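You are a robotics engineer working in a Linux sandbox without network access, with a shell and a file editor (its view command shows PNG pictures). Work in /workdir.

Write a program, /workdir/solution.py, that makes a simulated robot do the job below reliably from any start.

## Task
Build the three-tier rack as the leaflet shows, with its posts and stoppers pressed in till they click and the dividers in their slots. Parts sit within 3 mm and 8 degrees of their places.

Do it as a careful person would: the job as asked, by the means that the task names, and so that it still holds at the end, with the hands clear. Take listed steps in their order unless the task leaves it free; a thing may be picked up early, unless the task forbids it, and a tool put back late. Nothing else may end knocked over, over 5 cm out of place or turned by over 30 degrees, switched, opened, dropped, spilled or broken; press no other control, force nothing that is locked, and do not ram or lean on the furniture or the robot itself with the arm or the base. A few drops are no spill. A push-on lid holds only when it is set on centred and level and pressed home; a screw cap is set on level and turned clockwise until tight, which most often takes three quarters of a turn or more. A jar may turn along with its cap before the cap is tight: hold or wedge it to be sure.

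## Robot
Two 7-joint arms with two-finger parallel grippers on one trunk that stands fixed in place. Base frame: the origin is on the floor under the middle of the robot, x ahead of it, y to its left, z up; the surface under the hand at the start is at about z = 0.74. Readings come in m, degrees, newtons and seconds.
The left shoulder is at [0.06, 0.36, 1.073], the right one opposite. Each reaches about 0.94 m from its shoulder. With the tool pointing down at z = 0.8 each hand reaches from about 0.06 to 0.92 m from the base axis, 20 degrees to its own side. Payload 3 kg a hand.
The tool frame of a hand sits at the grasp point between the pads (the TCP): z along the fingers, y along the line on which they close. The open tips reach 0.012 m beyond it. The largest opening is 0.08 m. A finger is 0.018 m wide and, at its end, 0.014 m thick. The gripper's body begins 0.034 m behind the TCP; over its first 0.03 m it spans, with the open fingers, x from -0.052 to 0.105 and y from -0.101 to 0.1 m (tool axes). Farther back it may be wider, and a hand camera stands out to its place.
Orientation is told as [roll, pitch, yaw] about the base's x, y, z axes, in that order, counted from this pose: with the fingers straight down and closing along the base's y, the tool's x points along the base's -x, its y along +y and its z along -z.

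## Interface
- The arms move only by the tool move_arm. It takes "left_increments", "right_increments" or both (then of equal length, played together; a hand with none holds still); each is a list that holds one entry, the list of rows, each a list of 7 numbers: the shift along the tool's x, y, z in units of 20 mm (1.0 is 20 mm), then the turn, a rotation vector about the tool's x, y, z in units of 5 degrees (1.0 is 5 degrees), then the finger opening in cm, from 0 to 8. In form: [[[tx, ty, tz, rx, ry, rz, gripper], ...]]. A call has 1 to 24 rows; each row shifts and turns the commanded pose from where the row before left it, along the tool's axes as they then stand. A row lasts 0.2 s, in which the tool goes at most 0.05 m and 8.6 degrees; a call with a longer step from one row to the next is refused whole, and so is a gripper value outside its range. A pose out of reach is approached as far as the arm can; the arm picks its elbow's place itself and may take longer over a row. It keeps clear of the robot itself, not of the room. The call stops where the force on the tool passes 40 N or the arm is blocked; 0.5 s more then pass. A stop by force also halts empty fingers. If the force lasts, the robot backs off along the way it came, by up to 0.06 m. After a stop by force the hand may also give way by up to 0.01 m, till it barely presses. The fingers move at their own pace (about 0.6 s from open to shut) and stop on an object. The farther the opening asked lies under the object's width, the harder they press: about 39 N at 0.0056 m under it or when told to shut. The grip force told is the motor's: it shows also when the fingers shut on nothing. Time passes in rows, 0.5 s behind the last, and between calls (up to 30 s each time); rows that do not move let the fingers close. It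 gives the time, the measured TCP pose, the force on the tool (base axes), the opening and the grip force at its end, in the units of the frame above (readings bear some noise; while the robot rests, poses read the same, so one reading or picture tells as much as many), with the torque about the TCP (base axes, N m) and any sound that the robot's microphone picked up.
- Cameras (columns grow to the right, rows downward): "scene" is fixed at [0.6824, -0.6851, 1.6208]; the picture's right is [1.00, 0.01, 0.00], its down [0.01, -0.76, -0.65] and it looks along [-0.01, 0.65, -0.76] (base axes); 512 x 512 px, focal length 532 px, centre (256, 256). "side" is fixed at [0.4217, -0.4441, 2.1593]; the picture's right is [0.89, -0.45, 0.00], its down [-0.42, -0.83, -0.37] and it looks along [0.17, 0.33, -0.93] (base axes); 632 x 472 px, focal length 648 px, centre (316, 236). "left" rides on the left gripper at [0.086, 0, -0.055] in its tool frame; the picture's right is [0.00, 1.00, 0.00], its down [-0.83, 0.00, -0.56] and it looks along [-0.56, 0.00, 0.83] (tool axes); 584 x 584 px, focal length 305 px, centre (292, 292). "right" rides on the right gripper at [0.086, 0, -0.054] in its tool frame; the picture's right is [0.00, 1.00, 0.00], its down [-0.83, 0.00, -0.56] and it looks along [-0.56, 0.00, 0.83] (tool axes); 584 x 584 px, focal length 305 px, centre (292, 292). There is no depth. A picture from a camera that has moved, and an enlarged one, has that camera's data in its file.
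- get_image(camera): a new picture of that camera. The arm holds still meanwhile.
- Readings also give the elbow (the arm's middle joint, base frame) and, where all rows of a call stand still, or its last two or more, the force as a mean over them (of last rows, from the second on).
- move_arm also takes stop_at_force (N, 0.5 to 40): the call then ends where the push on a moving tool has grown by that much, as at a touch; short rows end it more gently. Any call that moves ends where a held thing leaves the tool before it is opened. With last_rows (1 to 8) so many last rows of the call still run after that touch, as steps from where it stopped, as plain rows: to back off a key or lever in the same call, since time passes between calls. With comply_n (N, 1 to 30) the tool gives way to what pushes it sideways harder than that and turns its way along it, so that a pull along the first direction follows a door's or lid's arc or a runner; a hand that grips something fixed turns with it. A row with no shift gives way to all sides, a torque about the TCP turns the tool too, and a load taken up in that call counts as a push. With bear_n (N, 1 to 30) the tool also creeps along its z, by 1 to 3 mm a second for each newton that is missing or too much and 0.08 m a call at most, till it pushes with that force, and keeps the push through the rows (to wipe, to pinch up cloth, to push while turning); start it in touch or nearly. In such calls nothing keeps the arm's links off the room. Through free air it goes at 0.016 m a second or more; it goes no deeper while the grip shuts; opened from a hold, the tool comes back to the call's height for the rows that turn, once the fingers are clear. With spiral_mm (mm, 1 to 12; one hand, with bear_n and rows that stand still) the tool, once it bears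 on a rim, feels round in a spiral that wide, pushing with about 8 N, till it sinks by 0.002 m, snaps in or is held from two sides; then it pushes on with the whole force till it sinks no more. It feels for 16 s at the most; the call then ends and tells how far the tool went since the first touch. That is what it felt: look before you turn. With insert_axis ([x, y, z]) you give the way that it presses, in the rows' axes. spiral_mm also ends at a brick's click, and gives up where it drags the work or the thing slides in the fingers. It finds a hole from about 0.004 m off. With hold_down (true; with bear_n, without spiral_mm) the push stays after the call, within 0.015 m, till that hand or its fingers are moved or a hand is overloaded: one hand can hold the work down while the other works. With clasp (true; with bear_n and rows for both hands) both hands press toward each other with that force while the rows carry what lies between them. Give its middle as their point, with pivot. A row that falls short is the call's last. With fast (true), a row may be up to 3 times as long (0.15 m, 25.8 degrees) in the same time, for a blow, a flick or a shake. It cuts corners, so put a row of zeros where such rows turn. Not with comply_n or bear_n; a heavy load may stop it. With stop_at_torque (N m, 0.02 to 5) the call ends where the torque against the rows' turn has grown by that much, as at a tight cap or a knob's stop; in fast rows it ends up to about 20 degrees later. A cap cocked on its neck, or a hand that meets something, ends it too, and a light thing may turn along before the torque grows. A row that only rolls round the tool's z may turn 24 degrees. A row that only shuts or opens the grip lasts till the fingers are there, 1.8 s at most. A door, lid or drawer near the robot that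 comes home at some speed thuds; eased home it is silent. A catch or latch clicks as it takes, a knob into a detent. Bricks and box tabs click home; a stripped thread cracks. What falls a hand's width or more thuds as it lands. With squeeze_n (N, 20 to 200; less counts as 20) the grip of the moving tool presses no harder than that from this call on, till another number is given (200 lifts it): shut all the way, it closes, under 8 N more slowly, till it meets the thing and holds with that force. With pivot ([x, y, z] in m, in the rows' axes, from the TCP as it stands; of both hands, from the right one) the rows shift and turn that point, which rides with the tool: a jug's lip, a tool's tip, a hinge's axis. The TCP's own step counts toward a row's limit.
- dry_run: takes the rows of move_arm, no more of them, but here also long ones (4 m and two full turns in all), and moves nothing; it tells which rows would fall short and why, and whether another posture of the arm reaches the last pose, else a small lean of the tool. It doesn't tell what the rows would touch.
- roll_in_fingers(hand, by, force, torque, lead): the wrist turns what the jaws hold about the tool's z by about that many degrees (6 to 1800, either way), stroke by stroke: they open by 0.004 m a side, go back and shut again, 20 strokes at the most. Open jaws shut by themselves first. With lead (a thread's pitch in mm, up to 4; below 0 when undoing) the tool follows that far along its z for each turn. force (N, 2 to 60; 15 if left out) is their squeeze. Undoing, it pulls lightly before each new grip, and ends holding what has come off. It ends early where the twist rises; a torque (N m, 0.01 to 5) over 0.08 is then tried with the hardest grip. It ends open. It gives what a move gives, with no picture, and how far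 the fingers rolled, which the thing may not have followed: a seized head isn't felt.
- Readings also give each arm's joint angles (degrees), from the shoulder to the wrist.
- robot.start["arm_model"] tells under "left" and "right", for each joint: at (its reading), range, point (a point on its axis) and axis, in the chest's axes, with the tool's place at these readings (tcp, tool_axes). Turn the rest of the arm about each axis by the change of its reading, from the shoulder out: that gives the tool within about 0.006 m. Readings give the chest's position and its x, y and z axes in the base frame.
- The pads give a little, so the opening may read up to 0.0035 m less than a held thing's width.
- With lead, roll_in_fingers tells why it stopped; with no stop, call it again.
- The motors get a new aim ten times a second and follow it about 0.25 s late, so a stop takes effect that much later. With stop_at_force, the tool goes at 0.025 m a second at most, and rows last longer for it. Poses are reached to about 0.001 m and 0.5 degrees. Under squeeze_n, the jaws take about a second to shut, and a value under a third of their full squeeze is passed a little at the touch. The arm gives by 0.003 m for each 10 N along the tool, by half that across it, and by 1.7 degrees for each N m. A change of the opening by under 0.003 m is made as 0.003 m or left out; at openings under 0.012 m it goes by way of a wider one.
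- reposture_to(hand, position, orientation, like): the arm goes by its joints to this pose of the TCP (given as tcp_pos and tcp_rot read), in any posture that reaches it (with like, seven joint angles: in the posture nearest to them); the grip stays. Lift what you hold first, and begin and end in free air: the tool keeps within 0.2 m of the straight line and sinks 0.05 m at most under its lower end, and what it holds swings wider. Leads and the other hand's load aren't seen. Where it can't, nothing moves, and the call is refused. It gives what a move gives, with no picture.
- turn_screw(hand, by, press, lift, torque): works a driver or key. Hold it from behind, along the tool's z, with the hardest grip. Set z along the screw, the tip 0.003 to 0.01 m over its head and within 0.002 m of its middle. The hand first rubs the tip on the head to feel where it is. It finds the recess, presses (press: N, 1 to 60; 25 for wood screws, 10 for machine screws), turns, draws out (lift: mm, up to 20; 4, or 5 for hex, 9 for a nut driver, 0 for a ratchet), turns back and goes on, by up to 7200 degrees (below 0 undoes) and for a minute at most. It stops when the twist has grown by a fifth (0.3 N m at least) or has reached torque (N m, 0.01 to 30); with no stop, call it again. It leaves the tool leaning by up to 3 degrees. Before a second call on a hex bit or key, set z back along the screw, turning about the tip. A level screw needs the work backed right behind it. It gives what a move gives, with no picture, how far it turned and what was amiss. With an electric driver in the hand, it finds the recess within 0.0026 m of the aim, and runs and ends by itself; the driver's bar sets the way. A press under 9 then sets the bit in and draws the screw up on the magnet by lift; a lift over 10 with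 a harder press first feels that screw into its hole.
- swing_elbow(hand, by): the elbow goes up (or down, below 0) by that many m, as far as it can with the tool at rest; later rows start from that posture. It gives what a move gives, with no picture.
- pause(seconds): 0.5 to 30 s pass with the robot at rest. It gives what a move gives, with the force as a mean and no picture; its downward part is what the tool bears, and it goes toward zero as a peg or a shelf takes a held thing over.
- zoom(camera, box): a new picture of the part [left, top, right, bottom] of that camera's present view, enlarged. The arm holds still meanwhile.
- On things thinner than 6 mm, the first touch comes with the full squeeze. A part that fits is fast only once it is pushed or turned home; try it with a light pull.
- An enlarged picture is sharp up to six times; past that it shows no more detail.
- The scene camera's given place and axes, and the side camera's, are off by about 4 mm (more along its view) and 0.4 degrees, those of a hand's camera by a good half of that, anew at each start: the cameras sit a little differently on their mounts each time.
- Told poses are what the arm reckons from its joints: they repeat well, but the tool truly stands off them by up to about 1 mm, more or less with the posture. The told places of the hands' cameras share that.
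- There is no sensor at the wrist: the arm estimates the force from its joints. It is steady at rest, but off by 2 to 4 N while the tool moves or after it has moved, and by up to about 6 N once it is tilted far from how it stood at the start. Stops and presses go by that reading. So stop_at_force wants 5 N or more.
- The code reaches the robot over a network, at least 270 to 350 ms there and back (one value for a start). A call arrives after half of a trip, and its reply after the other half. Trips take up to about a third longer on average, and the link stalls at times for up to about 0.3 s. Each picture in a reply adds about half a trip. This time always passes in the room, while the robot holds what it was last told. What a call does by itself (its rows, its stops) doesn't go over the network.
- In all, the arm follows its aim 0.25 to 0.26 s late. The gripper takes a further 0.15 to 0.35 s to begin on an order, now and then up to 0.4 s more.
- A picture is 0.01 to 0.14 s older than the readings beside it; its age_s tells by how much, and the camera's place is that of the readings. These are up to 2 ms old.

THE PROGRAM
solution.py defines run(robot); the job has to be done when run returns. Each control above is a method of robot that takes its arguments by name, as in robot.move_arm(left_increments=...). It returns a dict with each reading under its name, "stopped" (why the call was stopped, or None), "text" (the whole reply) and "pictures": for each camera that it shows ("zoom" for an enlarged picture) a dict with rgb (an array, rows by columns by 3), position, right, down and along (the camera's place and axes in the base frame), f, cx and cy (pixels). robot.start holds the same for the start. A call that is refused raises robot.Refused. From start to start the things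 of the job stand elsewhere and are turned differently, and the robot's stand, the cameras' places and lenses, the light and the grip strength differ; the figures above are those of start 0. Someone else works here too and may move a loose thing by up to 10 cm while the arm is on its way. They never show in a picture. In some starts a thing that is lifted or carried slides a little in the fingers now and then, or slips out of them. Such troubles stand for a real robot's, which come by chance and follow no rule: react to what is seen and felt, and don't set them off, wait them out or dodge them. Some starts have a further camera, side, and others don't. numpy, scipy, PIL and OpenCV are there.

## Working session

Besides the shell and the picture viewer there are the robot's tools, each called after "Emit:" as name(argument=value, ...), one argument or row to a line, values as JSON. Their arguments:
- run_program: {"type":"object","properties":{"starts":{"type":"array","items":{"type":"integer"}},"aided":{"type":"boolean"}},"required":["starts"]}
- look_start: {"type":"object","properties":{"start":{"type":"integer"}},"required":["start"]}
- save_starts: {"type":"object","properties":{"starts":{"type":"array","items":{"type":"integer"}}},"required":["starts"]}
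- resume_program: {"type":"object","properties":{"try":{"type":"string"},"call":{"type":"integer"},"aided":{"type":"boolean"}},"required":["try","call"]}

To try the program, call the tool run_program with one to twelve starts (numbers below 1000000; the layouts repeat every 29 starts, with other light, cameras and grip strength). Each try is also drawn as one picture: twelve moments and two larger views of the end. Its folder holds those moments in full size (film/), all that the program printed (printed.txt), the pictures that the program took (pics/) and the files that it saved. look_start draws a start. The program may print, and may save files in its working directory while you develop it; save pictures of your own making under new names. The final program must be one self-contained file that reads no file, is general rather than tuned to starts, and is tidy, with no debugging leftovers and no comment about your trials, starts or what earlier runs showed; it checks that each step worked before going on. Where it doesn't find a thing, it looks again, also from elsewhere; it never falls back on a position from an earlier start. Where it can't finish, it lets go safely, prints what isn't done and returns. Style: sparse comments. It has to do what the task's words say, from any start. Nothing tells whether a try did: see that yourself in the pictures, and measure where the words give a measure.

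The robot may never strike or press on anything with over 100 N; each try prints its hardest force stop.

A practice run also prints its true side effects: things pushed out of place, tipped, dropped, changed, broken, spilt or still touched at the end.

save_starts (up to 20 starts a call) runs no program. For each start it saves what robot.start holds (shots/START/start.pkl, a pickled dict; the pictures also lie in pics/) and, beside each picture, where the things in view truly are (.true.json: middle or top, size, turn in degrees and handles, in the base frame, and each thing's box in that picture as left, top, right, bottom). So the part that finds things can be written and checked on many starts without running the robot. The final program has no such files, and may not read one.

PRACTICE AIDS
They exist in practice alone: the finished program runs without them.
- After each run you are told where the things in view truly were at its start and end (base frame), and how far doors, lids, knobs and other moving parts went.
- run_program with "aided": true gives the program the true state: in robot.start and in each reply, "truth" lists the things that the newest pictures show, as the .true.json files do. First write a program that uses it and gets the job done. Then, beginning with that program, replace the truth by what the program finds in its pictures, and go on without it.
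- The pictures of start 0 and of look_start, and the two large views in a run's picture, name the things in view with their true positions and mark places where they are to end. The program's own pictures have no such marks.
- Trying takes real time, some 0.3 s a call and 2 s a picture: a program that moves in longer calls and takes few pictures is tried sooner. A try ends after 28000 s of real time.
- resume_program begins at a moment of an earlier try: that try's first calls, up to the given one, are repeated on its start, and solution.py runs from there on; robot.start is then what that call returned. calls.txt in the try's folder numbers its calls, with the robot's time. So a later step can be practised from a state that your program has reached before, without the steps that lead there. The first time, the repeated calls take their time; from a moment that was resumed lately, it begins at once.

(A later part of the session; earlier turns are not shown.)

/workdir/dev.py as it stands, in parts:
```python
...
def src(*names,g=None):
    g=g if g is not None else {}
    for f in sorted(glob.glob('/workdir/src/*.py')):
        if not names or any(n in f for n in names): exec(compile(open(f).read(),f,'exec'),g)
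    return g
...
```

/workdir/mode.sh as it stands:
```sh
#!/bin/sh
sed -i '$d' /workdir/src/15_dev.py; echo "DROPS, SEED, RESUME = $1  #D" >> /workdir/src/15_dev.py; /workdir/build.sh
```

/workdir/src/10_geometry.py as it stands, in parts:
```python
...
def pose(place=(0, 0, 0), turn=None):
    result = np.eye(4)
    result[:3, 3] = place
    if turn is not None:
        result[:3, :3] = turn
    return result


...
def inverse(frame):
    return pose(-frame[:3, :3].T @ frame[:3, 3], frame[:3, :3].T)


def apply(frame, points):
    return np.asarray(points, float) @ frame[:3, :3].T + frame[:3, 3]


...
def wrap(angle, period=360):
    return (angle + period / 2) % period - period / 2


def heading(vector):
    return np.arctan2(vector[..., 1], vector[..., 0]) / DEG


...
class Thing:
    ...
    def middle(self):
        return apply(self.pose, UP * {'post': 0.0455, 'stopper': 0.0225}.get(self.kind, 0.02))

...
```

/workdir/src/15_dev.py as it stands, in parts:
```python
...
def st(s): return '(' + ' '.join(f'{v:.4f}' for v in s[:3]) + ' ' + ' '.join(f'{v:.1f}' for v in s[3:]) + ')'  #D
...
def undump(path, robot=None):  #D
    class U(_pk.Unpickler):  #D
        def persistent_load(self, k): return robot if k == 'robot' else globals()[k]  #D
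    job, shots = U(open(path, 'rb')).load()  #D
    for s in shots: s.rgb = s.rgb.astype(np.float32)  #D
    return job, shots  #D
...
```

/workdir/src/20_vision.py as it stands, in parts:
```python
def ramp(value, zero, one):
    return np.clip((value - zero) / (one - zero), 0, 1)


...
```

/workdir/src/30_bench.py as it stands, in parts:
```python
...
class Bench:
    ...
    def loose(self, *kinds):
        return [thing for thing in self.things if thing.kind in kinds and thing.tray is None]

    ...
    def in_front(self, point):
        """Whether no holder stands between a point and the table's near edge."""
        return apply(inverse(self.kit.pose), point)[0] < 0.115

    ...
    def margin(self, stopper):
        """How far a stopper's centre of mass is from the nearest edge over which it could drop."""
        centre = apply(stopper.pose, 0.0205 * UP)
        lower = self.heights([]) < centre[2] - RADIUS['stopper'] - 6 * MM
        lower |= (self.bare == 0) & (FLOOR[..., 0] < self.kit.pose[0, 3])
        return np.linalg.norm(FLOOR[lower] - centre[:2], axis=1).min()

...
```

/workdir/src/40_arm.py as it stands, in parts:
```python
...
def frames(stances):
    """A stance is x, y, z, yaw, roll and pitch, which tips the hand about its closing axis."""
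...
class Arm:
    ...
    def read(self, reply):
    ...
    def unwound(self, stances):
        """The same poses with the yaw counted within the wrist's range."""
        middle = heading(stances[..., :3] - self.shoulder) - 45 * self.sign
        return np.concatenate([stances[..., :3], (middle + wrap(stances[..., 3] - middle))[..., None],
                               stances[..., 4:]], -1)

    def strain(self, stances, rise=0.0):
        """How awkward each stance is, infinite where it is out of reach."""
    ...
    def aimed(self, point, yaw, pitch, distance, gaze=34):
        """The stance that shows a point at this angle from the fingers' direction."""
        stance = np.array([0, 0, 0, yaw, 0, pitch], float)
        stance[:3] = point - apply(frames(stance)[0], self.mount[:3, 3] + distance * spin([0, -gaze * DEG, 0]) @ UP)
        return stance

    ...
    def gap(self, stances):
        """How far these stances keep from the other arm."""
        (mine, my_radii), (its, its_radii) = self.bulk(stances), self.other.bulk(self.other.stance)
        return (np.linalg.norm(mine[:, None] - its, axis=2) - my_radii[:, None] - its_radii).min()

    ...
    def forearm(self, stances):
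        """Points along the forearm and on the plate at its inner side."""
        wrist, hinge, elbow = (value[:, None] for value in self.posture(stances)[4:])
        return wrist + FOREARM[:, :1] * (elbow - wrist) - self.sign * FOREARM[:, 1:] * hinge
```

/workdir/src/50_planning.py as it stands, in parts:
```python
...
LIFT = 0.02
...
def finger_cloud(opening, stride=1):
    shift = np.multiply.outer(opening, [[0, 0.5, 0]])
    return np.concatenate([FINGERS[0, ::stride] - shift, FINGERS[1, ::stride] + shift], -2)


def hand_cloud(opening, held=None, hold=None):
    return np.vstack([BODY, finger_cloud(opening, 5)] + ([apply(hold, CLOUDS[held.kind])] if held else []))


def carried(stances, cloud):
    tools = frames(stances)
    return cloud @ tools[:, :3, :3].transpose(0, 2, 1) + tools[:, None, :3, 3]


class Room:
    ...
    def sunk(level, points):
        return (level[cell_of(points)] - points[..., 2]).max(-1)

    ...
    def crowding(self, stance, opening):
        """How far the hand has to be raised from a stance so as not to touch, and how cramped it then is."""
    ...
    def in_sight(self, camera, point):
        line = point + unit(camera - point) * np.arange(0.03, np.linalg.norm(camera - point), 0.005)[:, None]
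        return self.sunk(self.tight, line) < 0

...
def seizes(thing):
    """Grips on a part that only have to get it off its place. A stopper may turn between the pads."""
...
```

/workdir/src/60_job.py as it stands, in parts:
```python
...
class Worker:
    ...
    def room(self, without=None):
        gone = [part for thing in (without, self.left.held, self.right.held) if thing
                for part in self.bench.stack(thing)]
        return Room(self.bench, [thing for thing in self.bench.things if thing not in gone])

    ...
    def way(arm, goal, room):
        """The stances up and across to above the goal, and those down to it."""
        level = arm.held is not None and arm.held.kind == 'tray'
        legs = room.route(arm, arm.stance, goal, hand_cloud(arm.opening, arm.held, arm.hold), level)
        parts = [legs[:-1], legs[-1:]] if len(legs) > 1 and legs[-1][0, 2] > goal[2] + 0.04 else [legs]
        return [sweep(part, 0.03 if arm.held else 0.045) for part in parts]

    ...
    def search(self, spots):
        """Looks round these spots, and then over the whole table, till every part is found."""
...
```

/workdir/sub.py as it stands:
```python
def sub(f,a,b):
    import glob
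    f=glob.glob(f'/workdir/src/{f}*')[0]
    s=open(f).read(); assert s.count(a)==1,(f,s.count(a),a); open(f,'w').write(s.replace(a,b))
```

```bash
cd /workdir; for s in 193 194; do echo == $s; grep -v '^      t' runs/040_start$s/log.txt | grep  '^relay\|^pick white stopper\|STEP stopper\|TROUBLE\|^site\|drag\|STEP divider' | sed 's/\[[0-9., ]*\] \([0-9.]*\|None\)$/& /' | cut -c1-125; done | awk '/^relay/{printf "%s %s %s -> %s | ", $1,$3,$4,$NF; next} {print}'; grep -v '^      t' runs/040_start190/log.txt | grep -B22 'does not go' | head -n 9 | cut -c1-240
```

```text
== 193
site 0.87 [8] 0.99 [0.7407 0.0395]
relay 320 [2.1, -> 11.1 | pick white stopper at [ 0.5587 -0.03    0.7595] left cost 11.05 (0.5536 -0.0246 0.7621 1.6 0.0 0.0)
TROUBLE the fingers missed the white stopper 
site 0.87 [8] 0.99 [0.7407 0.0395]
relay 320 [2.1, -> 11.2 | pick white stopper at [ 0.5589 -0.0299  0.7593] right cost 11.16 (0.5537 -0.0246 0.7619 182.6 0.0 0.0)
TROUBLE the white stopper is not where it was 
site 0.87 [] 0.99 [0.7408 0.0395]
STEP divider lavender [0.7563 0.0663 0.7528]
STEP divider lavender [0.725  0.0126 0.7528]
TROUBLE the white post slipped out 
TROUBLE the white post slipped out 
STEP divider teal [0.7572 0.0621 0.9631]
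STEP divider teal [0.726  0.0087 0.9631]
STEP stopper teal [0.8513 0.0858 0.9851]
pick white stopper at [ 0.616  -0.1361  0.7591] left cost 2.89 (0.6138 -0.1322 0.7618 -61.5 0.0 0.0)
STEP stopper teal [0.8515 0.087  0.9851]
relay 432 [1.6, -> 5.0 | pick white stopper at [ 0.6701 -0.1536  0.7596] right cost 5.05 (0.6642 -0.1530 0.7622 84.1 0.0 0.0)
TROUBLE the white stopper slipped out 
STEP stopper teal [0.8515 0.087  0.9851]
pick white stopper at [ 0.7716 -0.3019  0.7603] right cost 1.69 (0.7721 -0.3006 0.7649 69.2 0.0 12.0)
STEP stopper teal [0.8515 0.0867 0.9851]
relay 648 [2.6, -> 6.4 | pick white stopper at [ 0.5235 -0.1031  0.7504] right cost 6.38 (0.5237 -0.0972 0.7530 -1.5 0.0 0.0)
pick white stopper at [ 0.7405 -0.2307  0.7597] right cost 2.66 (0.7417 -0.2371 0.7652 100.2 0.0 -30.0)
== 194
site 3.0 [] 3.0 [0.8034 0.0649]
relay 384 [2.5, -> 7.9 | pick white stopper at [ 0.6612 -0.0644  0.7601] left cost 7.92 (0.6557 -0.0669 0.7643 -66.4 0.0 -12.0)
STEP divider lavender [0.8041 0.0339 0.753 ]
STEP divider lavender [0.8027 0.0967 0.753 ]
STEP divider teal [0.8061 0.034  0.9629]
STEP divider teal [0.804  0.0964 0.9629]
STEP stopper teal [ 0.8755 -0.0322  0.9849]
pick white stopper at [0.6495 0.0342 0.7736] left cost 0.52 (0.6495 0.0342 0.7791 0.0 0.0 0.0)
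STEP stopper teal [ 0.8762 -0.0315  0.9849]
pick white stopper at [0.7571 0.3978 0.7611] left cost 1.89 (0.7573 0.3963 0.7668 -81.0 0.0 38.0)
STEP stopper teal [ 0.875  -0.0323  0.9849]
relay 432 [2.5, -> 7.1 | pick white stopper at [0.6465 0.2216 0.7598] left cost 7.09 (0.6465 0.2216 0.7640 88.9 0.0 12.0)
pick white stopper at [0.7562 0.3547 0.7604] left cost 3.76 (0.7559 0.3502 0.7677 -93.4 0.0 12.0)
STEP stopper teal [ 0.8735 -0.0327  0.9849]
relay 432 [3.5, -> 11.9 | pick white stopper at [0.712  0.2064 0.7603] left cost 11.92 (0.7106 0.2111 0.7654 -73.7 0.0 -22.0)
relay 432 [3.9, -> 9.5 | pick white stopper at [0.7676 0.3545 0.7604] left cost 9.47 (0.7665 0.3604 0.7630 10.3 0.0 0.0)
pick white stopper at [0.7628 0.3538 0.7601] left cost 4.46 (0.7639 0.3474 0.7652 -80.6 0.0 22.0)
TROUBLE the white stopper does not lie as it seemed 
STEP stopper teal [ 0.8735 -0.0327  0.9849]
relay 432 [3.9, -> 9.0 | pick white stopper at [0.7627 0.3534 0.76  ] left cost 9.01 (0.7627 0.3534 0.7626 -79.7 0.0 0.0)
relay 432 [3.9, -> 9.0 | pick white stopper at [0.762  0.3537 0.7607] left cost 9.01 (0.7620 0.3537 0.7633 -80.0 0.0 0.0)
relay 432 [3.9, -> 9.0 | pick white stopper at [0.7627 0.3537 0.7606] left cost 9.01 (0.7627 0.3537 0.7632 -80.1 0.0 0.0)
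relay 432 [3.9, -> 9.0 | pick white stopper at [0.7626 0.3536 0.7606] left cost 9.01 (0.7626 0.3536 0.7632 -79.9 0.0 0.0)
   drag left (0.7626 0.3537 0.7838 -30.0 0.0 0.0) [19.3, 5.2, 0.0]
TROUBLE no stopper can be brought to its place 
STEP stopper teal [ 0.8735 -0.0327  0.9849]
relay 432 [3.9, -> 9.5 | pick white stopper at [0.7708 0.3545 0.7603] left cost 9.49 (0.7698 0.3604 0.7629 10.4 0.0 0.0)
pick white stopper at [0.763  0.3535 0.76  ] left cost 4.43 (0.7641 0.3471 0.7652 -80.8 0.0 22.0)
TROUBLE the white stopper does not lie as it seemed 
STEP stopper teal [ 0.8762 -0.033   0.9851]
relay 124 [3.8, -> 12.2 | pick white stopper at [0.7625 0.3534 0.7606] left cost 12.19 (0.7625 0.3534 0.7657 -79.7 0.0 22.0)
pick white stopper at [ 0.6395 -0.2041  0.7728] right cost 2.76 (0.6340 -0.1976 0.7782 130.3 0.0 38.0)
   confirm white stopper 0.79 moved [0.4, -2.2, 1.5] lean 76 turn 0.1
   picture v049_at_stopper
   grip (0.8018 -0.2084 0.7681 100.2 0.0 -30.0) 0.036 cost 2.51
   aim (0.6844 -0.1420 1.0136 91.6 0.1 46.5) 0.9
   no watch
   inspect [('white stopper', 29, 1.0), ('teal tray', 118, 0.9)] held [-0.2, -0.0, 2.1, 0.1, 0.1, 0.5] tier [0.0, 1.5, 0.0, -0.0, 0.0, 0.1] drift [-0.2, 0.3, 0.3, -0.0, 0.0, -0.0]
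   picture v050_insp_stopper
   down to 14.4 mm, aside [0.1, 0.2]
   down to 14.6 mm, aside [-1.3, -0.0]
```

```bash
cd /workdir; grep -c 'no watch' runs/0{37,40}_*/log.txt | grep -v ':0'; L=runs/040_start193/log.txt; grep -v '^      t' $L | sed -n '/missed the white/,/stopper is not where/p' | grep -v 'stray.* 0\.[0-4][0-9] \|picture\|confirm [^w]\|confirm white post' | cut -c1-150 | head -n 50; echo ....; grep -v '^      t' $L | sed -n '/stopper slipped/,$p' | grep -v 'stray.* 0\.[0-3][0-9] \|confirm [^w]' | cut -c1-150 | head -n 30; cat t_track.py
```

```text
runs/040_start190/log.txt:1
runs/040_start194/log.txt:1
TROUBLE the fingers missed the white stopper 
site 0.87 [8] 0.99 [0.7407 0.0395]
relay stopper 320 [2.1, 2.2, 2.3, 2.4, 3.0, 3.1, 3.2, 3.2] 11.2
pick white stopper at [ 0.5589 -0.0299  0.7593] right cost 11.16 (0.5537 -0.0246 0.7619 182.6 0.0 0.0)
   confirm white stopper 0.09 moved [-14.0, -6.4, 0.4] lean 90 turn 104.0
search [ 0.5589 -0.0299] {'tray': 0, 'post': 0, 'divider': 0, 'stopper': 1}
   confirm white stopper 0.91 moved [-3.1, -2.1, -0.0] lean 90 turn -0.0
   confirm white stopper 0.84 moved [0.1, -0.2, -0.0] lean 90 turn 1.1
   stray stopper 37 [ 0.7366 -0.0884  0.7652] [36.0, 24.0, 40.0] 0.54 [ 0.7507 -0.0804  0.7557] lean 86
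search [ 0.7507 -0.0804] {'tray': 0, 'post': 0, 'divider': 0, 'stopper': 1}
   confirm white stopper 0.87 moved [-0.2, 0.4, 0.4] lean 85 turn -0.9
   confirm white stopper 0.92 moved [0.4, 3.9, 0.2] lean 91 turn -0.1
search [0.6511 0.2496] {'tray': 0, 'post': 0, 'divider': 0, 'stopper': 1}
search [0.94   0.5047] {'tray': 0, 'post': 0, 'divider': 0, 'stopper': 1}
search [ 0.6504 -0.2504] {'tray': 0, 'post': 0, 'divider': 0, 'stopper': 1}
   confirm white stopper 0.86 moved [0.3, -0.0, -0.6] lean 90 turn 1.2
   confirm white stopper 0.80 moved [0.6, -0.3, -0.0] lean 81 turn -4.4
search [0.8311 0.2493] {'tray': 0, 'post': 0, 'divider': 0, 'stopper': 1}
search [ 0.8304 -0.2507] {'tray': 0, 'post': 0, 'divider': 0, 'stopper': 1}
search [ 0.7797 -0.4984] {'tray': 0, 'post': 0, 'divider': 0, 'stopper': 1}
TROUBLE the white stopper is not where it was 
....
TROUBLE the white stopper slipped out 
search [ 0.7357 -0.2903] {'tray': 0, 'post': 0, 'divider': 0, 'stopper': 2}
   stray stopper 291 [ 0.7698 -0.3052  0.7629] [28.0, 36.0, 40.0] 0.90 [ 0.7718 -0.3021  0.7609] lean 71
   picture v096_search
   found white stopper [ 0.7718 -0.3021  0.7609] lean 71
search [ 0.6796 -0.4902] {'tray': 0, 'post': 0, 'divider': 0, 'stopper': 1}
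   picture v097_search
search [0.6511 0.2496] {'tray': 0, 'post': 0, 'divider': 0, 'stopper': 1}
   picture v098_search
search [0.9474 0.2568] {'tray': 0, 'post': 0, 'divider': 0, 'stopper': 1}
   picture v099_search
search [ 0.6504 -0.2504] {'tray': 0, 'post': 0, 'divider': 0, 'stopper': 1}
   confirm white stopper 0.92 moved [-0.3, -0.1, 0.8] lean 71 turn -1.2
   picture v100_search
search [0.8311 0.2493] {'tray': 0, 'post': 0, 'divider': 0, 'stopper': 1}
   picture v101_search
search [ 0.8304 -0.2507] {'tray': 0, 'post': 0, 'divider': 0, 'stopper': 1}
   confirm white stopper 0.91 moved [0.2, 0.2, -1.4] lean 75 turn -0.9
   picture v102_search
STEP stopper teal [0.8515 0.087  0.9851]
pick white stopper at [ 0.7716 -0.3019  0.7603] right cost 1.69 (0.7721 -0.3006 0.7649 69.2 0.0 12.0)
   confirm white stopper 0.87 moved [-0.7, -0.1, 0.4] lean 73 turn 0.3
   picture v103_at_stopper
   grip (0.7714 -0.3007 0.7654 69.6 0.0 12.0) 0.036 cost 1.68
   aim (0.7514 -0.0874 1.0099 89.6 0.0 -61.4) 1.1
   watch 199 cost 2.50 (0.6285 -0.0142 1.1133 -30.0 0.0 -36.0)
   inspect [('white stopper', 67, 0.99), ('teal tray', 515, 0.69)] held [-0.1, -0.2, -0.9, -0.1, -0.8, 0.1] tier [-0.5, -0.4, -0.0, -0.0, 0.0, 0.1] dr
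   picture v104_insp_stopper
   down to 1.4 mm, aside [0.2, 0.2]
   pressed to 0.4 mm, clicked True
import sys,json,glob,numpy as np,cv2
d=sys.argv[1]; cx,cy=map(float,sys.argv[2:4]); half=float(sys.argv[4]) if len(sys.argv)>4 else .1
lo,hi=(int(sys.argv[5]),int(sys.argv[6])) if len(sys.argv)>5 else (0,9999)
n=150; g=np.linspace(half,-half,n); P=np.stack(np.broadcast_arrays(cx+g[:,None],cy+g[None],.76),-1)
tiles=[]
for f in sorted(glob.glob(d+'/pics/*.json')):
    k=int(f.split('/')[-1].split('_')[0])
    if 'true' in f or not lo<=k<=hi: continue
    c=json.load(open(f))
    if 'along' not in c: continue
    q=P-np.array(c['position']); z=q@c['along']; u=c['cx']+c['f']*(q@c['right'])/z; v=c['cy']+c['f']*(q@c['down'])/z
    im=cv2.imread(glob.glob(f[:-5]+'.[pj][np]g')[0])
    if z.min()<=0 or not (0<u[n//2,n//2]<im.shape[1] and 0<v[n//2,n//2]<im.shape[0]): continue
    t=cv2.remap(im,u.astype('f4'),v.astype('f4'),cv2.INTER_LINEAR); cv2.putText(t,f.split('/')[-1][:-5],(2,12),0,.4,(0,255,0)); tiles.append(t)
while len(tiles)%10: tiles.append(tiles[0]*0)
cv2.imwrite('/tmp/track.jpg',np.vstack([np.hstack(tiles[i:i+10]) for i in range(0,len(tiles),10)]))
print(len(tiles))
```

View /workdir/runs/040_start193/v096_search.jpg

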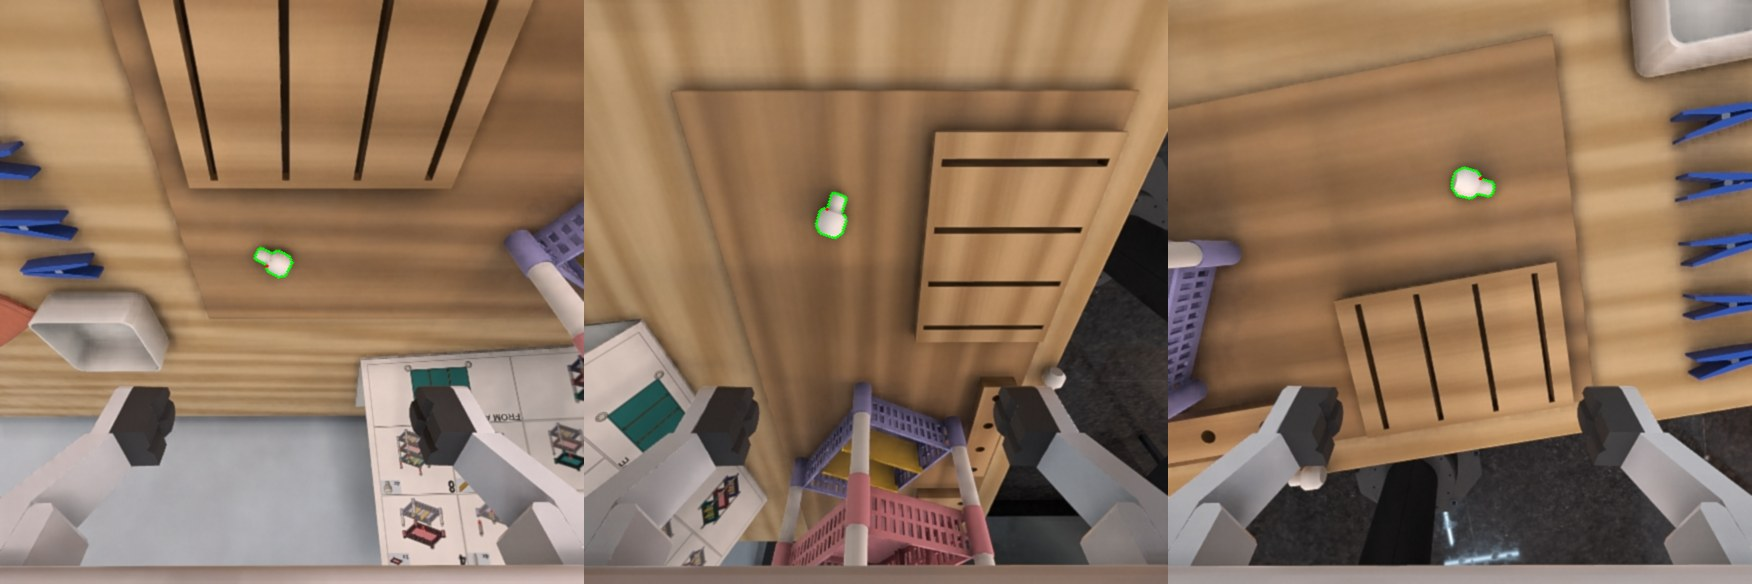

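```bash
cd /workdir; L=runs/040_start193/log.txt; n=$(grep -n 'missed the white' $L | head -1 | cut -d: -f1); sed -n "$((n-19)),$((n+3))p" $L | cut -c1-180; ls runs/040_start193/ | head -n 60 | tr '\n' ' '; python3 - <<'E'
import cv2,glob,numpy as np
ims=[cv2.imread(f) for f in sorted(glob.glob('/workdir/runs/040_start193/v00[12]_at*'))]
cv2.imwrite('/tmp/a.jpg',np.hstack([cv2.resize(i[180:440,162:422],None,fx=2.5,fy=2.5) for i in ims]))
E
```

```text
    white stopper [ 0.5587 -0.03    0.7595] lean 90 head 76.6
    white stopper [ 0.619  -0.1347  0.7597] lean 90 head -61.9
    white stopper [ 0.6693 -0.1574  0.7597] lean 90 head 174.3
    white stopper [ 0.5234 -0.1032  0.7505] lean 90 head 87.9
site 0.87 [8] 0.99 [0.7407 0.0395]
relay stopper 320 [2.1, 2.2, 2.3, 2.4, 3.0, 3.1, 3.2, 3.2] 11.1
pick white stopper at [ 0.5587 -0.03    0.7595] left cost 11.05 (0.5536 -0.0246 0.7621 1.6 0.0 0.0)
      t64 r (0.6095 -0.4956 1.0989 20.3 -0.2 1.7) err [0.5, -0.6, 0.7] [-0.1, -0.2, 0.1] F [0.1, -0.8, -0.8] w 0.0799 q [-4, 3, -10, 111, -1, 68, -34]   
      t66 r (0.6003 -0.5714 1.1117 0.0 -0.2 0.2) err [0.3, -1.4, 1.7] [0.0, -0.2, 0.2] F [0.3, 0.2, -1.4] w 0.0799 q [-8, 4, -14, 107, 1, 69, -22]   
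      t71 l (0.5696 0.0168 0.8245 -18.7 0.1 1.5) err [0.8, 0.4, 0.0] [0.3, 0.1, -0.1] F [0.3, -0.3, 1.1] w 0.0799 q [38, 32, -4, 112, 4, 38, 12]   
      t73 l (0.5543 -0.0250 0.8066 1.7 0.0 0.1) err [0.7, -0.4, -0.5] [0.1, 0.0, 0.1] F [-1.2, 0.7, -0.9] w 0.0799 q [45, 36, -7, 109, 8, 35, 35]   
   confirm white stopper 0.88 moved [0.2, 0.1, -0.2] lean 91 turn 1.0
   picture v001_at_stopper
   grip (0.5537 -0.0246 0.7619 2.6 0.0 0.0) 0.046 cost 11.11
      t76 l (0.5547 -0.0248 0.8036 1.6 -0.1 0.1) err [0.9, -0.1, -0.4] [-0.0, -0.1, 0.1] F [-2.0, -0.4, -0.4] w 0.0461 q [45, 36, -7, 109, 8, 35, 34]   
      t77 l (0.5539 -0.0241 0.8036 2.6 -0.1 0.1) err [0.2, 0.5, -0.3] [0.0, -0.1, 0.1] F [-1.8, -0.5, -0.4] w 0.0461 q [45, 36, -7, 109, 8, 35, 35]   
      t78 l (0.5542 -0.0245 0.7953 2.6 -0.1 0.1) err [0.5, 0.1, 0.4] [0.0, -0.1, 0.1] F [-2.3, -1.4, 0.2] w 0.0461 q [45, 37, -7, 109, 8, 34, 35]   
      t80 l (0.5541 -0.0248 0.7619 2.6 0.2 -0.3) err [0.4, -0.2, -0.0] [0.0, 0.2, -0.3] F [-0.9, -0.3, 0.5] w 0.0461 q [45, 42, -7, 108, 8, 31, 35] {'stop_at_force': 10}  
      t82 l (0.5540 -0.0248 0.7619 2.6 0.2 -0.3) err [0.2, -0.2, -0.0] [0.0, 0.1, -0.2] F [-1.0, -0.3, 0.6] w 0.0 q [45, 42, -7, 108, 8, 31, 35]   heard: thud, thud
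TROUBLE the fingers missed the white stopper 
      t83 l (0.5540 -0.0249 0.7619 2.6 0.2 -0.3) err [0.1, -0.2, -0.0] [0.0, 0.1, -0.1] F [-1.0, -0.5, 0.5] w 0.02 q [45, 42, -7, 108, 8, 31, 35]   
      t85 l (0.5536 -0.0248 0.8017 2.6 0.2 -0.3) err [-0.3, -0.0, -0.2] [0.0, 0.1, -0.1] F [-2.1, -1.1, -1.4] w 0.02 q [46, 36, -8, 110, 7, 34, 36]   
site 0.87 [8] 0.99 [0.7407 0.0395]
calls.txt film film.png insp012.pkl insp015.pkl insp059.pkl insp061.pkl insp063.pkl insp065.pkl insp067.pkl insp077.pkl insp079.pkl insp081.pkl insp083.pkl insp085.pkl insp088.pkl insp091.pkl insp094.pkl insp104.pkl insp108.pkl job0035.pkl job0361.pkl job0404.pkl job1507.pkl job1558.pkl job1605.pkl job1647.pkl job1677.pkl job1911.pkl job1958.pkl job1994.pkl job2036.pkl job2073.pkl job2112.pkl job2152.pkl job2208.pkl job2476.pkl job2580.pkl log.txt pics printed.txt search002_1.pkl search003_2.pkl search004_3.pkl search005_4.pkl search006_5.pkl search007_6.pkl search008_7.pkl search009_8.pkl search017_1.pkl search018_2.pkl search019_3.pkl search020_4.pkl search021_5.pkl search022_6.pkl search024_1.pkl search025_2.pkl search026_3.pkl search027_4.pkl search028_5.pkl 
```

View /tmp/a.jpg

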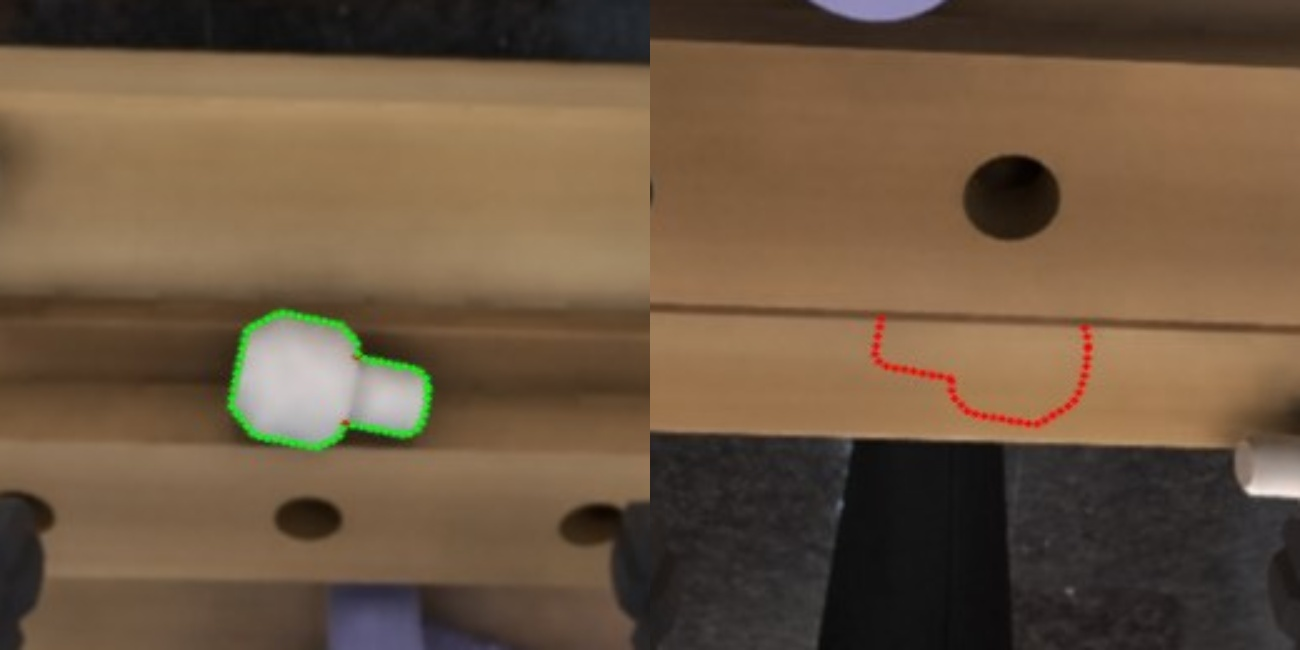

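```bash
cd /workdir; cat > t_gr.py <<'E'
import re,glob,numpy as np
rows=[]
for f in sorted(glob.glob('runs/0[2-9]*/log.txt')):
    L=open(f).read().split('\n'); heads={}
    for i,l in enumerate(L):
        m=re.match(r'\s+white stopper \[(.*)\] lean (\d+) head (\S+)',l)
        if m: heads[tuple(map(float,m[1].split()))]=float(m[3])
        m=re.match(r'pick white stopper at \[(.*)\] (\w+) cost (\S+)',l)
        if not m: continue
        p=np.array(list(map(float,m[1].split()))); hd=[h for q,h in heads.items() if np.linalg.norm(p-q)<0.002]
        g=None
        for j in range(i+1,min(i+40,len(L))):
            c=re.match(r'\s+confirm white stopper \S+ moved \[(.*)\] lean (\d+) turn (\S+)',L[j])
            if c and g is None: p=p+np.array(eval(c[1]))/1e3; ln=int(c[2]); hd=[h+float(c[3]) for h in hd]
            c=re.match(r'\s+grip \((.*)\) (\S+) cost',L[j])
            if c: g=list(map(float,c[1].split())); op=float(c[2])
            if 'TROUBLE' in L[j] or L[j].startswith('pick'): break
            if g and "'stop_at_force': 10" in L[j]:
                w=re.search(r' w (\S+)',L[j+1]); w2=re.search(r' w (\S+)',L[j+2])
                if not w: break
                y=np.radians(g[3]); off=(p[:2]-g[:2])@[np.cos(y),np.sin(y)]
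                sk=(g[3]-hd[0]+90)%180-90 if hd else np.nan
                tip=off+0.0225*np.cos(np.radians(g[3]-hd[0])) if hd else np.nan
                if op>0.0375 or float(w[1])<0.014: rows.append((round(op*1e3),round(abs(sk)) if hd else -1,round(off*1e3),round(tip*1e3,0),ln,round(g[5]),round(float(w[1])*1e3,1),w2 and round(float(w2[1])*1e3,1),f.split('/')[1],int(f.split('start')[1].split('/')[0])%29,'F' if 'stopped' in L[j] else ''))
                break
print('open skew off tip lean pitch w w2')
ok=[r for r in rows if r[1] in(90,-1) and abs(r[2])<=1 and r[6]>30]; print(len(ok),'square centred ok')
for r in sorted(set(rows)-set(ok),key=str): print(*r)
E
python3 t_gr.py
```

```text
open skew off tip lean pitch w w2
48 square centred ok
38 -1 -5 nan 91 -22 32.3 32.3 024_start101 14 
38 -1 5 nan 90 -30 31.9 31.9 031_start149 4 
38 -1 5 nan 90 38 32.4 32.4 020_start98 11 
38 90 5 5.0 90 0 32.4 32.4 028_start141 25 
38 90 5 5.0 90 0 32.4 32.4 028_start144 28 
39 -1 -5 nan 73 22 22.8 22.8 023_start95 8 
39 -1 -5 nan 88 -12 22.2 22.2 032_start159 14 
39 -1 -5 nan 88 0 23.0 23.0 032_start148 3 
39 -1 -5 nan 91 0 22.8 22.8 037_start177 3 
39 -1 0 nan 88 0 22.6 22.9 040_start191 17 
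39 -1 0 nan 89 0 22.7 22.7 037_start185 11 
39 30 -5 15.0 87 0 23.2 23.2 040_start198 24 
39 30 -5 15.0 88 -22 22.6 22.6 031_start145 0 
39 30 -5 15.0 89 0 22.4 22.4 024_start103 16 
39 30 0 19.0 86 0 23.0 23.0 040_start195 21 
39 30 0 19.0 89 22 23.0 23.0 037_start181 7 
39 30 0 19.0 90 -12 22.9 22.9 028_start140 24 
39 30 0 20.0 88 -12 23.1 23.1 031_start169 24 
39 30 5 -14.0 90 12 22.6 22.6 031_start166 21 
39 30 5 -14.0 91 0 22.6 22.6 032_start150 5 
39 61 0 -11.0 71 -12 0.0 None 028_start134 18 
40 60 -5 6.0 90 -12 33.1 33.1 028_start130 14 
40 75 0 -6.0 89 22 33.5 33.5 028_start144 28 
40 75 0 -6.0 90 0 33.4 33.3 028_start143 27 
40 75 0 -6.0 92 45 33.5 33.5 028_start143 27 
40 89 -5 -4.0 71 0 33.2 33.2 024_start105 18 
43 -1 0 nan 88 -12 22.9 22.8 037_start188 14 
43 -1 5 nan 91 12 22.3 22.5 040_start192 18 
43 45 -5 -21.0 90 22 22.7 22.7 032_start160 15 
43 45 0 16.0 89 -22 20.8 20.8 037_start189 15 
43 45 5 -11.0 90 12 20.8 20.8 040_start199 25 
44 -1 -5 nan 89 -12 32.2 32.2 037_start186 12 
44 -1 -5 nan 89 -12 32.5 32.5 032_start154 9 
44 -1 -5 nan 89 0 32.2 32.2 039_start177 3 
44 -1 -5 nan 89 12 32.0 32.0 037_start185 11 
44 -1 -5 nan 89 22 32.0 32.0 032_start160 15 
44 -1 -5 nan 90 -12 32.2 32.2 026_start106 19 
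44 -1 -5 nan 90 -12 32.4 32.4 032_start157 12 
44 -1 -5 nan 90 22 32.0 32.0 040_start191 17 
44 -1 -5 nan 90 22 32.2 32.2 032_start162 17 
44 -1 -5 nan 90 30 32.2 32.2 032_start162 17 
44 -1 5 nan 90 -12 32.1 32.1 031_start149 4 
44 -1 5 nan 90 -12 32.3 32.3 024_start100 13 
44 -1 5 nan 90 -12 32.3 32.3 037_start189 15 
44 -1 5 nan 90 22 32.2 32.2 039_start177 3 
44 -1 5 nan 90 22 32.3 32.3 037_start189 15 
44 -1 5 nan 90 30 32.3 32.3 037_start185 11 
44 -1 5 nan 91 0 32.1 32.1 032_start159 14 
44 75 0 6.0 89 12 32.2 32.2 037_start186 12 
44 84 0 2.0 89 12 32.4 32.4 032_start157 12 
44 87 -5 -6.0 90 -12 32.4 32.4 032_start148 3 
44 88 0 1.0 91 0 32.6 32.6 037_start181 7 
44 89 -5 -5.0 90 -12 32.3 32.3 040_start195 21 
44 89 0 0.0 89 0 32.4 32.4 040_start193 19 
44 89 0 0.0 89 12 32.2 32.2 032_start152 7 
44 89 5 5.0 88 0 32.2 32.2 031_start163 18 
44 90 -5 -5.0 89 0 32.2 32.2 032_start156 11 
44 90 -5 -5.0 89 0 32.2 32.2 040_start199 25 
44 90 -5 -5.0 89 22 32.2 32.2 024_start105 18 
44 90 -5 -5.0 90 -22 32.0 32.0 032_start160 15 
44 90 -5 -5.0 90 -22 32.6 32.6 031_start166 21 
44 90 -5 -5.0 90 0 32.3 32.3 037_start185 11 
44 90 -5 -5.0 91 22 32.2 32.2 037_start176 2 
44 90 5 5.0 89 12 32.2 32.2 037_start182 8 
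44 90 5 5.0 89 30 32.4 32.4 032_start148 3 
44 90 5 5.0 90 -12 23.2 23.2 040_start198 24 
44 90 5 5.0 90 0 32.3 32.3 031_start151 6 
44 90 5 5.0 90 22 32.4 32.4 031_start155 10 
44 90 5 5.0 91 -12 32.2 32.2 031_start169 24 
44 90 5 5.0 91 12 32.0 32.0 037_start184 10 
45 60 -5 6.0 72 30 32.4 32.4 028_start138 22 
45 60 -5 6.0 72 30 32.4 32.4 040_start196 22 
45 60 -5 6.0 89 38 32.6 32.6 031_start163 18 
45 60 5 16.0 90 -12 22.1 22.1 028_start141 25 
46 -1 -5 nan 72 -22 33.3 33.3 032_start154 9 
46 -1 -5 nan 89 -22 18.4 18.4 038_start178 4 
46 71 0 -7.0 72 0 32.7 32.7 037_start183 9 
46 74 0 -6.0 89 0 33.4 33.4 040_start192 18 
46 75 5 -1.0 89 0 33.2 33.2 032_start150 5 
46 75 5 -1.0 90 0 33.2 33.2 031_start145 0 
46 75 5 11.0 89 30 18.3 18.3 031_start145 0 
46 75 5 11.0 90 0 33.8 33.8 031_start164 19 
46 75 5 11.0 90 12 33.2 33.2 031_start145 0 
46 75 5 11.0 91 0 0.0 None 040_start193 19 
46 82 0 3.0 72 12 33.3 33.3 032_start154 9 
```

```bash
cd /workdir; cat > t_193.py <<'E'
from dev import *
import sys
G=src(); globals().update(G)
for f in sys.argv[1:]:
    job,shots=undump(f); b=job.bench; room=job.room()
    t=min(b.loose('stopper'),key=lambda t:np.linalg.norm(t.middle[:2]-(.5587,-.03)))
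    print(f,t.middle,heading(-t.pose[:3,2]),apply(inverse(b.kit.pose),t.middle),b.margin(t))
    out=[]
    for s,o,c in seizes(t):
        if s[5]: continue
        r,k=room.crowding(s,o)
        F=inverse(frames(s)[0]); tips=carried(s,finger_cloud(o))[0]
        if room.sunk(room.top,tips)<0.002: out.append((round(c+k,1),round(wrap(s[3],180)),round(o*1e3),round(r*1e3,1),'head',round(apply(F,t.middle)[0]*1e3,1),'tip',round(apply(F,t.pose[:3,3])[0]*1e3,1),'gap',round((-0.021-apply(inverse(b.kit.pose),tips)[:,0].max())*1e3,1)))
    for o in sorted(out)[:12:2]: print(*o)
E
python3 t_193.py runs/040_start193/job0035.pkl $(ls runs/031_start164/job*.pkl | head -1); grep -A5 'white stopper \[' runs/0*_start{106,135,164}/log.txt | grep 'head\|pick' | cut -c1-150
```

```text
runs/040_start193/job0035.pkl [ 0.5587 -0.03    0.7595] 76.60870847422521 [-0.032  -0.0296  0.0105] 0.005197672968885359
4.5 2 46 0.0 head -5.0 tip -10.8 gap 5.7
7.0 2 40 0.0 head -5.0 tip -10.8 gap 5.8
8.4 2 46 15.2 head 0.0 tip -5.8 gap 0.7
10.9 2 40 15.2 head 0.0 tip -5.8 gap 0.8
runs/031_start164/job0036.pkl [ 0.5585 -0.03    0.7596] 76.47624181969024 [-0.0318 -0.0295  0.0106] 0.004966704901508001
4.6 1 46 0.0 head -5.0 tip -10.8 gap 5.7
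7.1 1 40 0.0 head -5.0 tip -10.8 gap 5.7
8.5 1 46 15.1 head 0.0 tip -5.8 gap 0.7
11.0 1 40 15.1 head 0.0 tip -5.8 gap 0.7
runs/024_start106/log.txt:    white stopper [ 0.5579 -0.0299  0.76  ] lean 89 head 76.9
runs/024_start106/log.txt:    white stopper [ 0.6184 -0.1346  0.7597] lean 90 head -61.8
runs/024_start106/log.txt:    white stopper [ 0.5228 -0.1033  0.7508] lean 88 head 90.1
runs/024_start106/log.txt:    white stopper [ 0.6688 -0.1573  0.7596] lean 90 head 174.5
runs/024_start106/log.txt-pick yellow divider at [ 0.6268 -0.1905  0.7688] left cost 0.77 (0.6268 -0.1905 0.7808 0.0 0.0 -12.0)
runs/024_start106/log.txt-pick yellow divider at [0.7238 0.0133 0.773 ] left cost 0.90 (0.7238 0.0133 0.7850 -29.9 0.4 -12.0)
runs/028_start135/log.txt:    white stopper [ 0.5578 -0.0297  0.7601] lean 89 head 77.0
runs/028_start135/log.txt:    white stopper [ 0.6183 -0.1341  0.76  ] lean 90 head -61.8
runs/028_start135/log.txt:    white stopper [ 0.6686 -0.1568  0.7599] lean 91 head 174.6
runs/028_start135/log.txt:    white stopper [ 0.5225 -0.1031  0.7512] lean 91 head 88.4
runs/028_start135/log.txt-pick yellow divider at [ 0.6267 -0.1898  0.7689] left cost 0.76 (0.6267 -0.1898 0.7809 0.1 -0.0 -12.0)
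runs/031_start164/log.txt:    white stopper [ 0.5585 -0.03    0.7596] lean 89 head 76.5
runs/031_start164/log.txt:    white stopper [ 0.619  -0.1347  0.7597] lean 90 head -61.8
runs/031_start164/log.txt:    white stopper [ 0.6693 -0.1575  0.7598] lean 90 head 174.3
runs/031_start164/log.txt:    white stopper [ 0.5232 -0.1033  0.7505] lean 90 head 88.2
runs/031_start164/log.txt-pick white stopper at [ 0.5585 -0.03    0.7596] left cost 11.18 (0.5534 -0.0247 0.7622 1.5 0.0 0.0)
```

```bash
cd /workdir; python3 - <<'E'
from sub import sub
sub('50', '''        offsets = (-0.005, 0, 0.005) if thing.kind == 'stopper' else np.arange(-0.04, 0.041, 0.01)
''', '''        offsets = np.linspace(-0.005, 0.005, 5) if thing.kind == 'stopper' else np.linspace(-0.04, 0.04, 9)
''')
sub('50', '''            for play, cost in ((0.011, awkward), (0.005, awkward + 0.5)):
                points = [(apply(frame, (x, (across.min() + across.max()) / 2, slope * x)),
                           cost + 0.6 * abs(x) / offsets[-1]) for x in offsets]
''', '''            # Taken end to end, a stopper springs out unless its peg is well on the pad.
            astray = np.abs(offsets - apply(inverse(frame), thing.pose[:3, 3])[0]) * (abs(wrap(turn, 180)) > 50)
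            costs = awkward + 0.6 * np.abs(offsets) / offsets[-1] + 5 * ramp(astray, 0.007, 0.011)
            for play, extra in ((0.011, 0), (0.005, 0.5)):
                points = [(apply(frame, (x, (across.min() + across.max()) / 2, slope * x)), cost + extra)
                          for x, cost in zip(offsets, costs)]
''')
sub('10', "self.failed, self.laid = [], False", "self.failed, self.laid = [], []")
sub('60', "        thing.laid = True\n", "        thing.laid.append(thing.middle)\n")
sub('60', '''                cost = 2 * cost + 5 * abs(spot[1] - easiest.thing.middle[1]) + 3 * self.bench.in_front(spot)
''', '''                tried = sum(np.linalg.norm(spot - place) < 0.03 for place in easiest.thing.laid)
                cost = 2 * (cost + tried) + 5 * abs(spot[1] - easiest.thing.middle[1]) + 3 * self.bench.in_front(spot)
''')
E
grep -n 'def undump' -A8 src/15_dev.py | cut -c1-200; python3 t_193.py runs/040_start193/job0035.pkl $(ls runs/031_start164/job*.pkl | head -1)
cat > t_nw.py <<'E'
from dev import *
import sys
G=src(); globals().update(G)
for f in sys.argv[1:]:
    job,shots=undump(f); arm=[a for a in job.arms if a.held][0]; h=arm.other; room=job.room(); point=arm.held.pose[:3,3]
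    print(arm.side,st(arm.stance),st(h.stance),h.gap(h.stance))
    S=h.unwound(np.array([h.aimed(point,y,s-56,d) for y in range(0,360,15) for s in (20,30,40) for d in (.26,.32,.4)]))
    S=S[np.isfinite(h.strain(S))]; print(len(S))
    S=[s for s in S if h.gap(s)>.03]; print('gap',len(S))
    S=[s for s in S if room.in_sight((frames(s)[0]@h.mount)[:3,3],point)]; print('sight',len(S))
    S=[s for s in S if room.sunk(room.wide, apply(frames(s)[0], hand_cloud(0.08))) < -LIFT and room.sunk(room.broad, h.forearm(s)[0]) < -0.08]; print('room',len(S))
    print([(round(s[3]),round(h.gap(np.vstack(job.way(h,s,room))),3)) for s in S][::3])
E
grep -A2 'no watch' runs/040_start194/log.txt | grep picture; python3 t_nw.py runs/040_start190/insp050.pkl
```

```text
40:def undump(path, robot=None):  #D
41-    class U(_pk.Unpickler):  #D
42-        def persistent_load(self, k): return robot if k == 'robot' else globals()[k]  #D
43-    job, shots = U(open(path, 'rb')).load()  #D
44-    for s in shots: s.rgb = s.rgb.astype(np.float32)  #D
45-    return job, shots  #D
46-def resumed(robot):  #D
47-    if robot.start['t'] < 1: return None  #D
48-    path = min(_glob.glob(RESUME + '/job*.pkl') + _glob.glob(RESUME + '/trouble*.pkl'), key=lambda p: abs(int(p[-8:-4]) - robot.start['t']))  #D
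runs/040_start193/job0035.pkl [ 0.5587 -0.03    0.7595] 76.60870847422521 [-0.032  -0.0296  0.0105] 0.005197672968885359
5.9 2 46 0.0 head -2.5 tip -8.3 gap 3.2
8.4 2 40 0.0 head -2.5 tip -8.3 gap 3.3
8.4 2 46 15.2 head 0.0 tip -5.8 gap 0.7
9.3 2 46 0.0 head -5.0 tip -10.8 gap 5.7
10.9 2 40 15.2 head 0.0 tip -5.8 gap 0.8
11.8 2 40 0.0 head -5.0 tip -10.8 gap 5.8
runs/031_start164/job0036.pkl [ 0.5585 -0.03    0.7596] 76.47624181969024 [-0.0318 -0.0295  0.0106] 0.004966704901508001
6.0 1 46 0.0 head -2.5 tip -8.3 gap 3.2
8.5 1 40 0.0 head -2.5 tip -8.3 gap 3.2
8.5 1 46 15.1 head 0.0 tip -5.8 gap 0.7
9.4 1 46 0.0 head -5.0 tip -10.8 gap 5.7
11.0 1 40 15.1 head 0.0 tip -5.8 gap 0.7
11.9 1 40 0.0 head -5.0 tip -10.8 gap 5.7
   picture v019_insp_tray
right (0.6846 -0.1421 1.0476 91.6 0.1 46.4) (0.6009 0.5691 1.1119 -0.4 0.2 0.0) 0.3167468760001829
80
gap 0
sight 0
room 0
[]
```

```bash
cd /workdir; sed -i 's/(.26,.32,.4)/(.26,.32,.4,.5,.6)/; s/round(h.gap(np.vstack(job.way(h,s,room))),3))/round(h.gap(np.vstack(job.way(h,s,room))),3),bool(arm.hides(point+0.012*np.vstack([np.eye(3),-np.eye(3)]),(frames(s)@h.mount)[:,:3,3])[0]),round(np.linalg.norm((frames(s)[0]@h.mount)[:3,3]-point),2))/' t_nw.py; python3 t_nw.py runs/040_start190/insp050.pkl runs/040_start194/insp019.pkl | sed 's/np.float64//g'; grep -A5 'no watch' runs/040_start194/log.txt | cut -c1-150
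```

```text
right (0.6846 -0.1421 1.0476 91.6 0.1 46.4) (0.6009 0.5691 1.1119 -0.4 0.2 0.0) 0.3167468760001829
125
gap 29
sight 29
room 29
[(-90, (0.112), True, (0.5)), (-90, (0.187), True, (0.6)), (-75, (0.176), True, (0.6)), (-75, (0.065), True, (0.5)), (-60, (0.16), False, (0.6)), (-60, (0.053), True, (0.5)), (-45, (0.147), False, (0.6)), (-45, (0.127), True, (0.6)), (-30, (0.108), True, (0.6)), (-15, (0.035), True, (0.6))]
left (0.7421 0.0639 0.9161 91.0 0.1 22.1) (0.4683 0.0921 0.9519 15.0 0.0 -36.0) 0.050616553475691675
125
gap 50
sight 50
room 50
[(0, (0.03), True, (0.6)), (15, (0.046), False, (0.6)), (30, (0.037), False, (0.5)), (30, (0.034), False, (0.6)), (45, (0.03), False, (0.5)), (45, (0.018), False, (0.5)), (45, (0.033), False, (0.6)), (60, (0.015), False, (0.5)), (60, (-0.011), False, (0.4)), (60, (-0.007), False, (0.4)), (75, (-0.013), False, (0.32)), (75, (0.015), False, (0.6)), (75, (0.006), False, (0.5)), (75, (-0.0), False, (0.5)), (90, (0.0), False, (0.4)), (90, (-0.037), False, (0.32)), (90, (-0.054), False, (0.32))]
   no watch
   inspect [('pink tray', 135, 0.99), ('lavender tray', 7, 0.43)] held [0.5, 0.0, 0.1, -0.2, 0.1, -0.0] tier [0.7, -0.6, -0.0, 0.0, -0.0, 0.0] drift [
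   picture v019_insp_tray
      t440 l (0.7428 0.0654 0.9011 91.2 -0.1 22.2) err [-0.0, 0.3, 0.2] [-0.0, 0.1, 0.3] F [-0.5, 1.0, -2.2] w 0.0032 q [20, 42, -1, 84, 29, 49, 93]  
      t442 l (0.7430 0.0647 0.8835 91.2 -0.3 21.9) err [0.2, -0.4, 4.6] [-0.0, -0.1, 0.0] F [0.5, -0.6, 0.3] w 0.0032 q [21, 44, -1, 84, 29, 47, 92] {
   down to -0.3 mm, aside [0.2, -0.4]
```

```bash
cd /workdir; python3 - <<'E'
from sub import sub
sub('60', "for distance in (0.26, 0.32, 0.4)]", "for distance in (0.26, 0.32, 0.4, 0.5, 0.6)]")
E
./mode.sh "{}, 0, ''"; awk 'length>120 && !/#D/' src/*.py; (timeout 560 python3 t_plan.py 19 18 0 > /tmp/a.txt 2>&1 & timeout 560 python3 t_plan.py 20 25 5 > /tmp/b.txt 2>&1; wait); cut -c1-200 /tmp/a.txt /tmp/b.txt | tail -n 30
```

```text
2456 solution.py
19 64s s*L13.4(12,13)[4,75,8]>[-5,50,28] . . . . . . . . . . . . . . sR1.6(45,-45) sL2.8(0,90) sL4.2(0,-91) s*R10.1(0,-0)[113,90,3]>[20,-215,25] sL2.8(30,-60)
18 91s s*R8.7(0,-1)[109,0,3]>[-5,-5,28] t*R1.0(0,-0) . . . . . . . . . . . . . . sL2.5(-30,60) s*R7.7(0,4)[23,90,3]>[150,-290,14] sR1.6(30,-51) s*R9.3(22,20)[16,15,10]>[150,-290,12] sR2.2(30,-60) s*L1
0 92s s*L9.7(0,-1)[3,75,3]>[180,165,12] . . . . . . . . . . . . . . sL2.2(45,-45) s*R10.7(-22,-22)[68,30,6]>[20,-215,25] sR1.9(45,-45) s*R13.8(45,42)[9,75,9]>[-15,-265,25] sR2.2(30,-60) s*L11.2(12,10)
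20 83s s*L8.0(0,-1)[43,90,3]>[120,335,12] . . . . . . . . . . . . . dR3.9(30,30) sR0.6(-12,-12) sL1.7(38,-52) s*L6.8(30,30)[40,0,5]>[120,350,12] sL2.4(30,-60) s*L12.0(-22,-21)[105,0,5]>[-15,-265,25] s
25 72s s*R13.2(-12,-12)[124,45,7]>[175,-140,12] . . . . . . . . . . . . . . sL2.8(38,-53) sR3.2(45,-45) s*R6.5(12,11)[8,90,4]>[150,-290,12] sR2.3(22,-68) s*L7.8(-22,-22)[70,0,7]>[180,290,12] sL2.2(30,
5 70s s*L9.5(-12,-12)[38,30,4]>[-5,-60,28] s*R9.3(22,23)[73,90,9]>[-5,60,28] s*R6.4(12,12)[124,0,4]>[170,-140,12] . . . . . . . . . . . . . . sR1.7(45,-45) sL1.8(45,-45) sR3.5(45,-45) s*L8.2(38,37)[10
```

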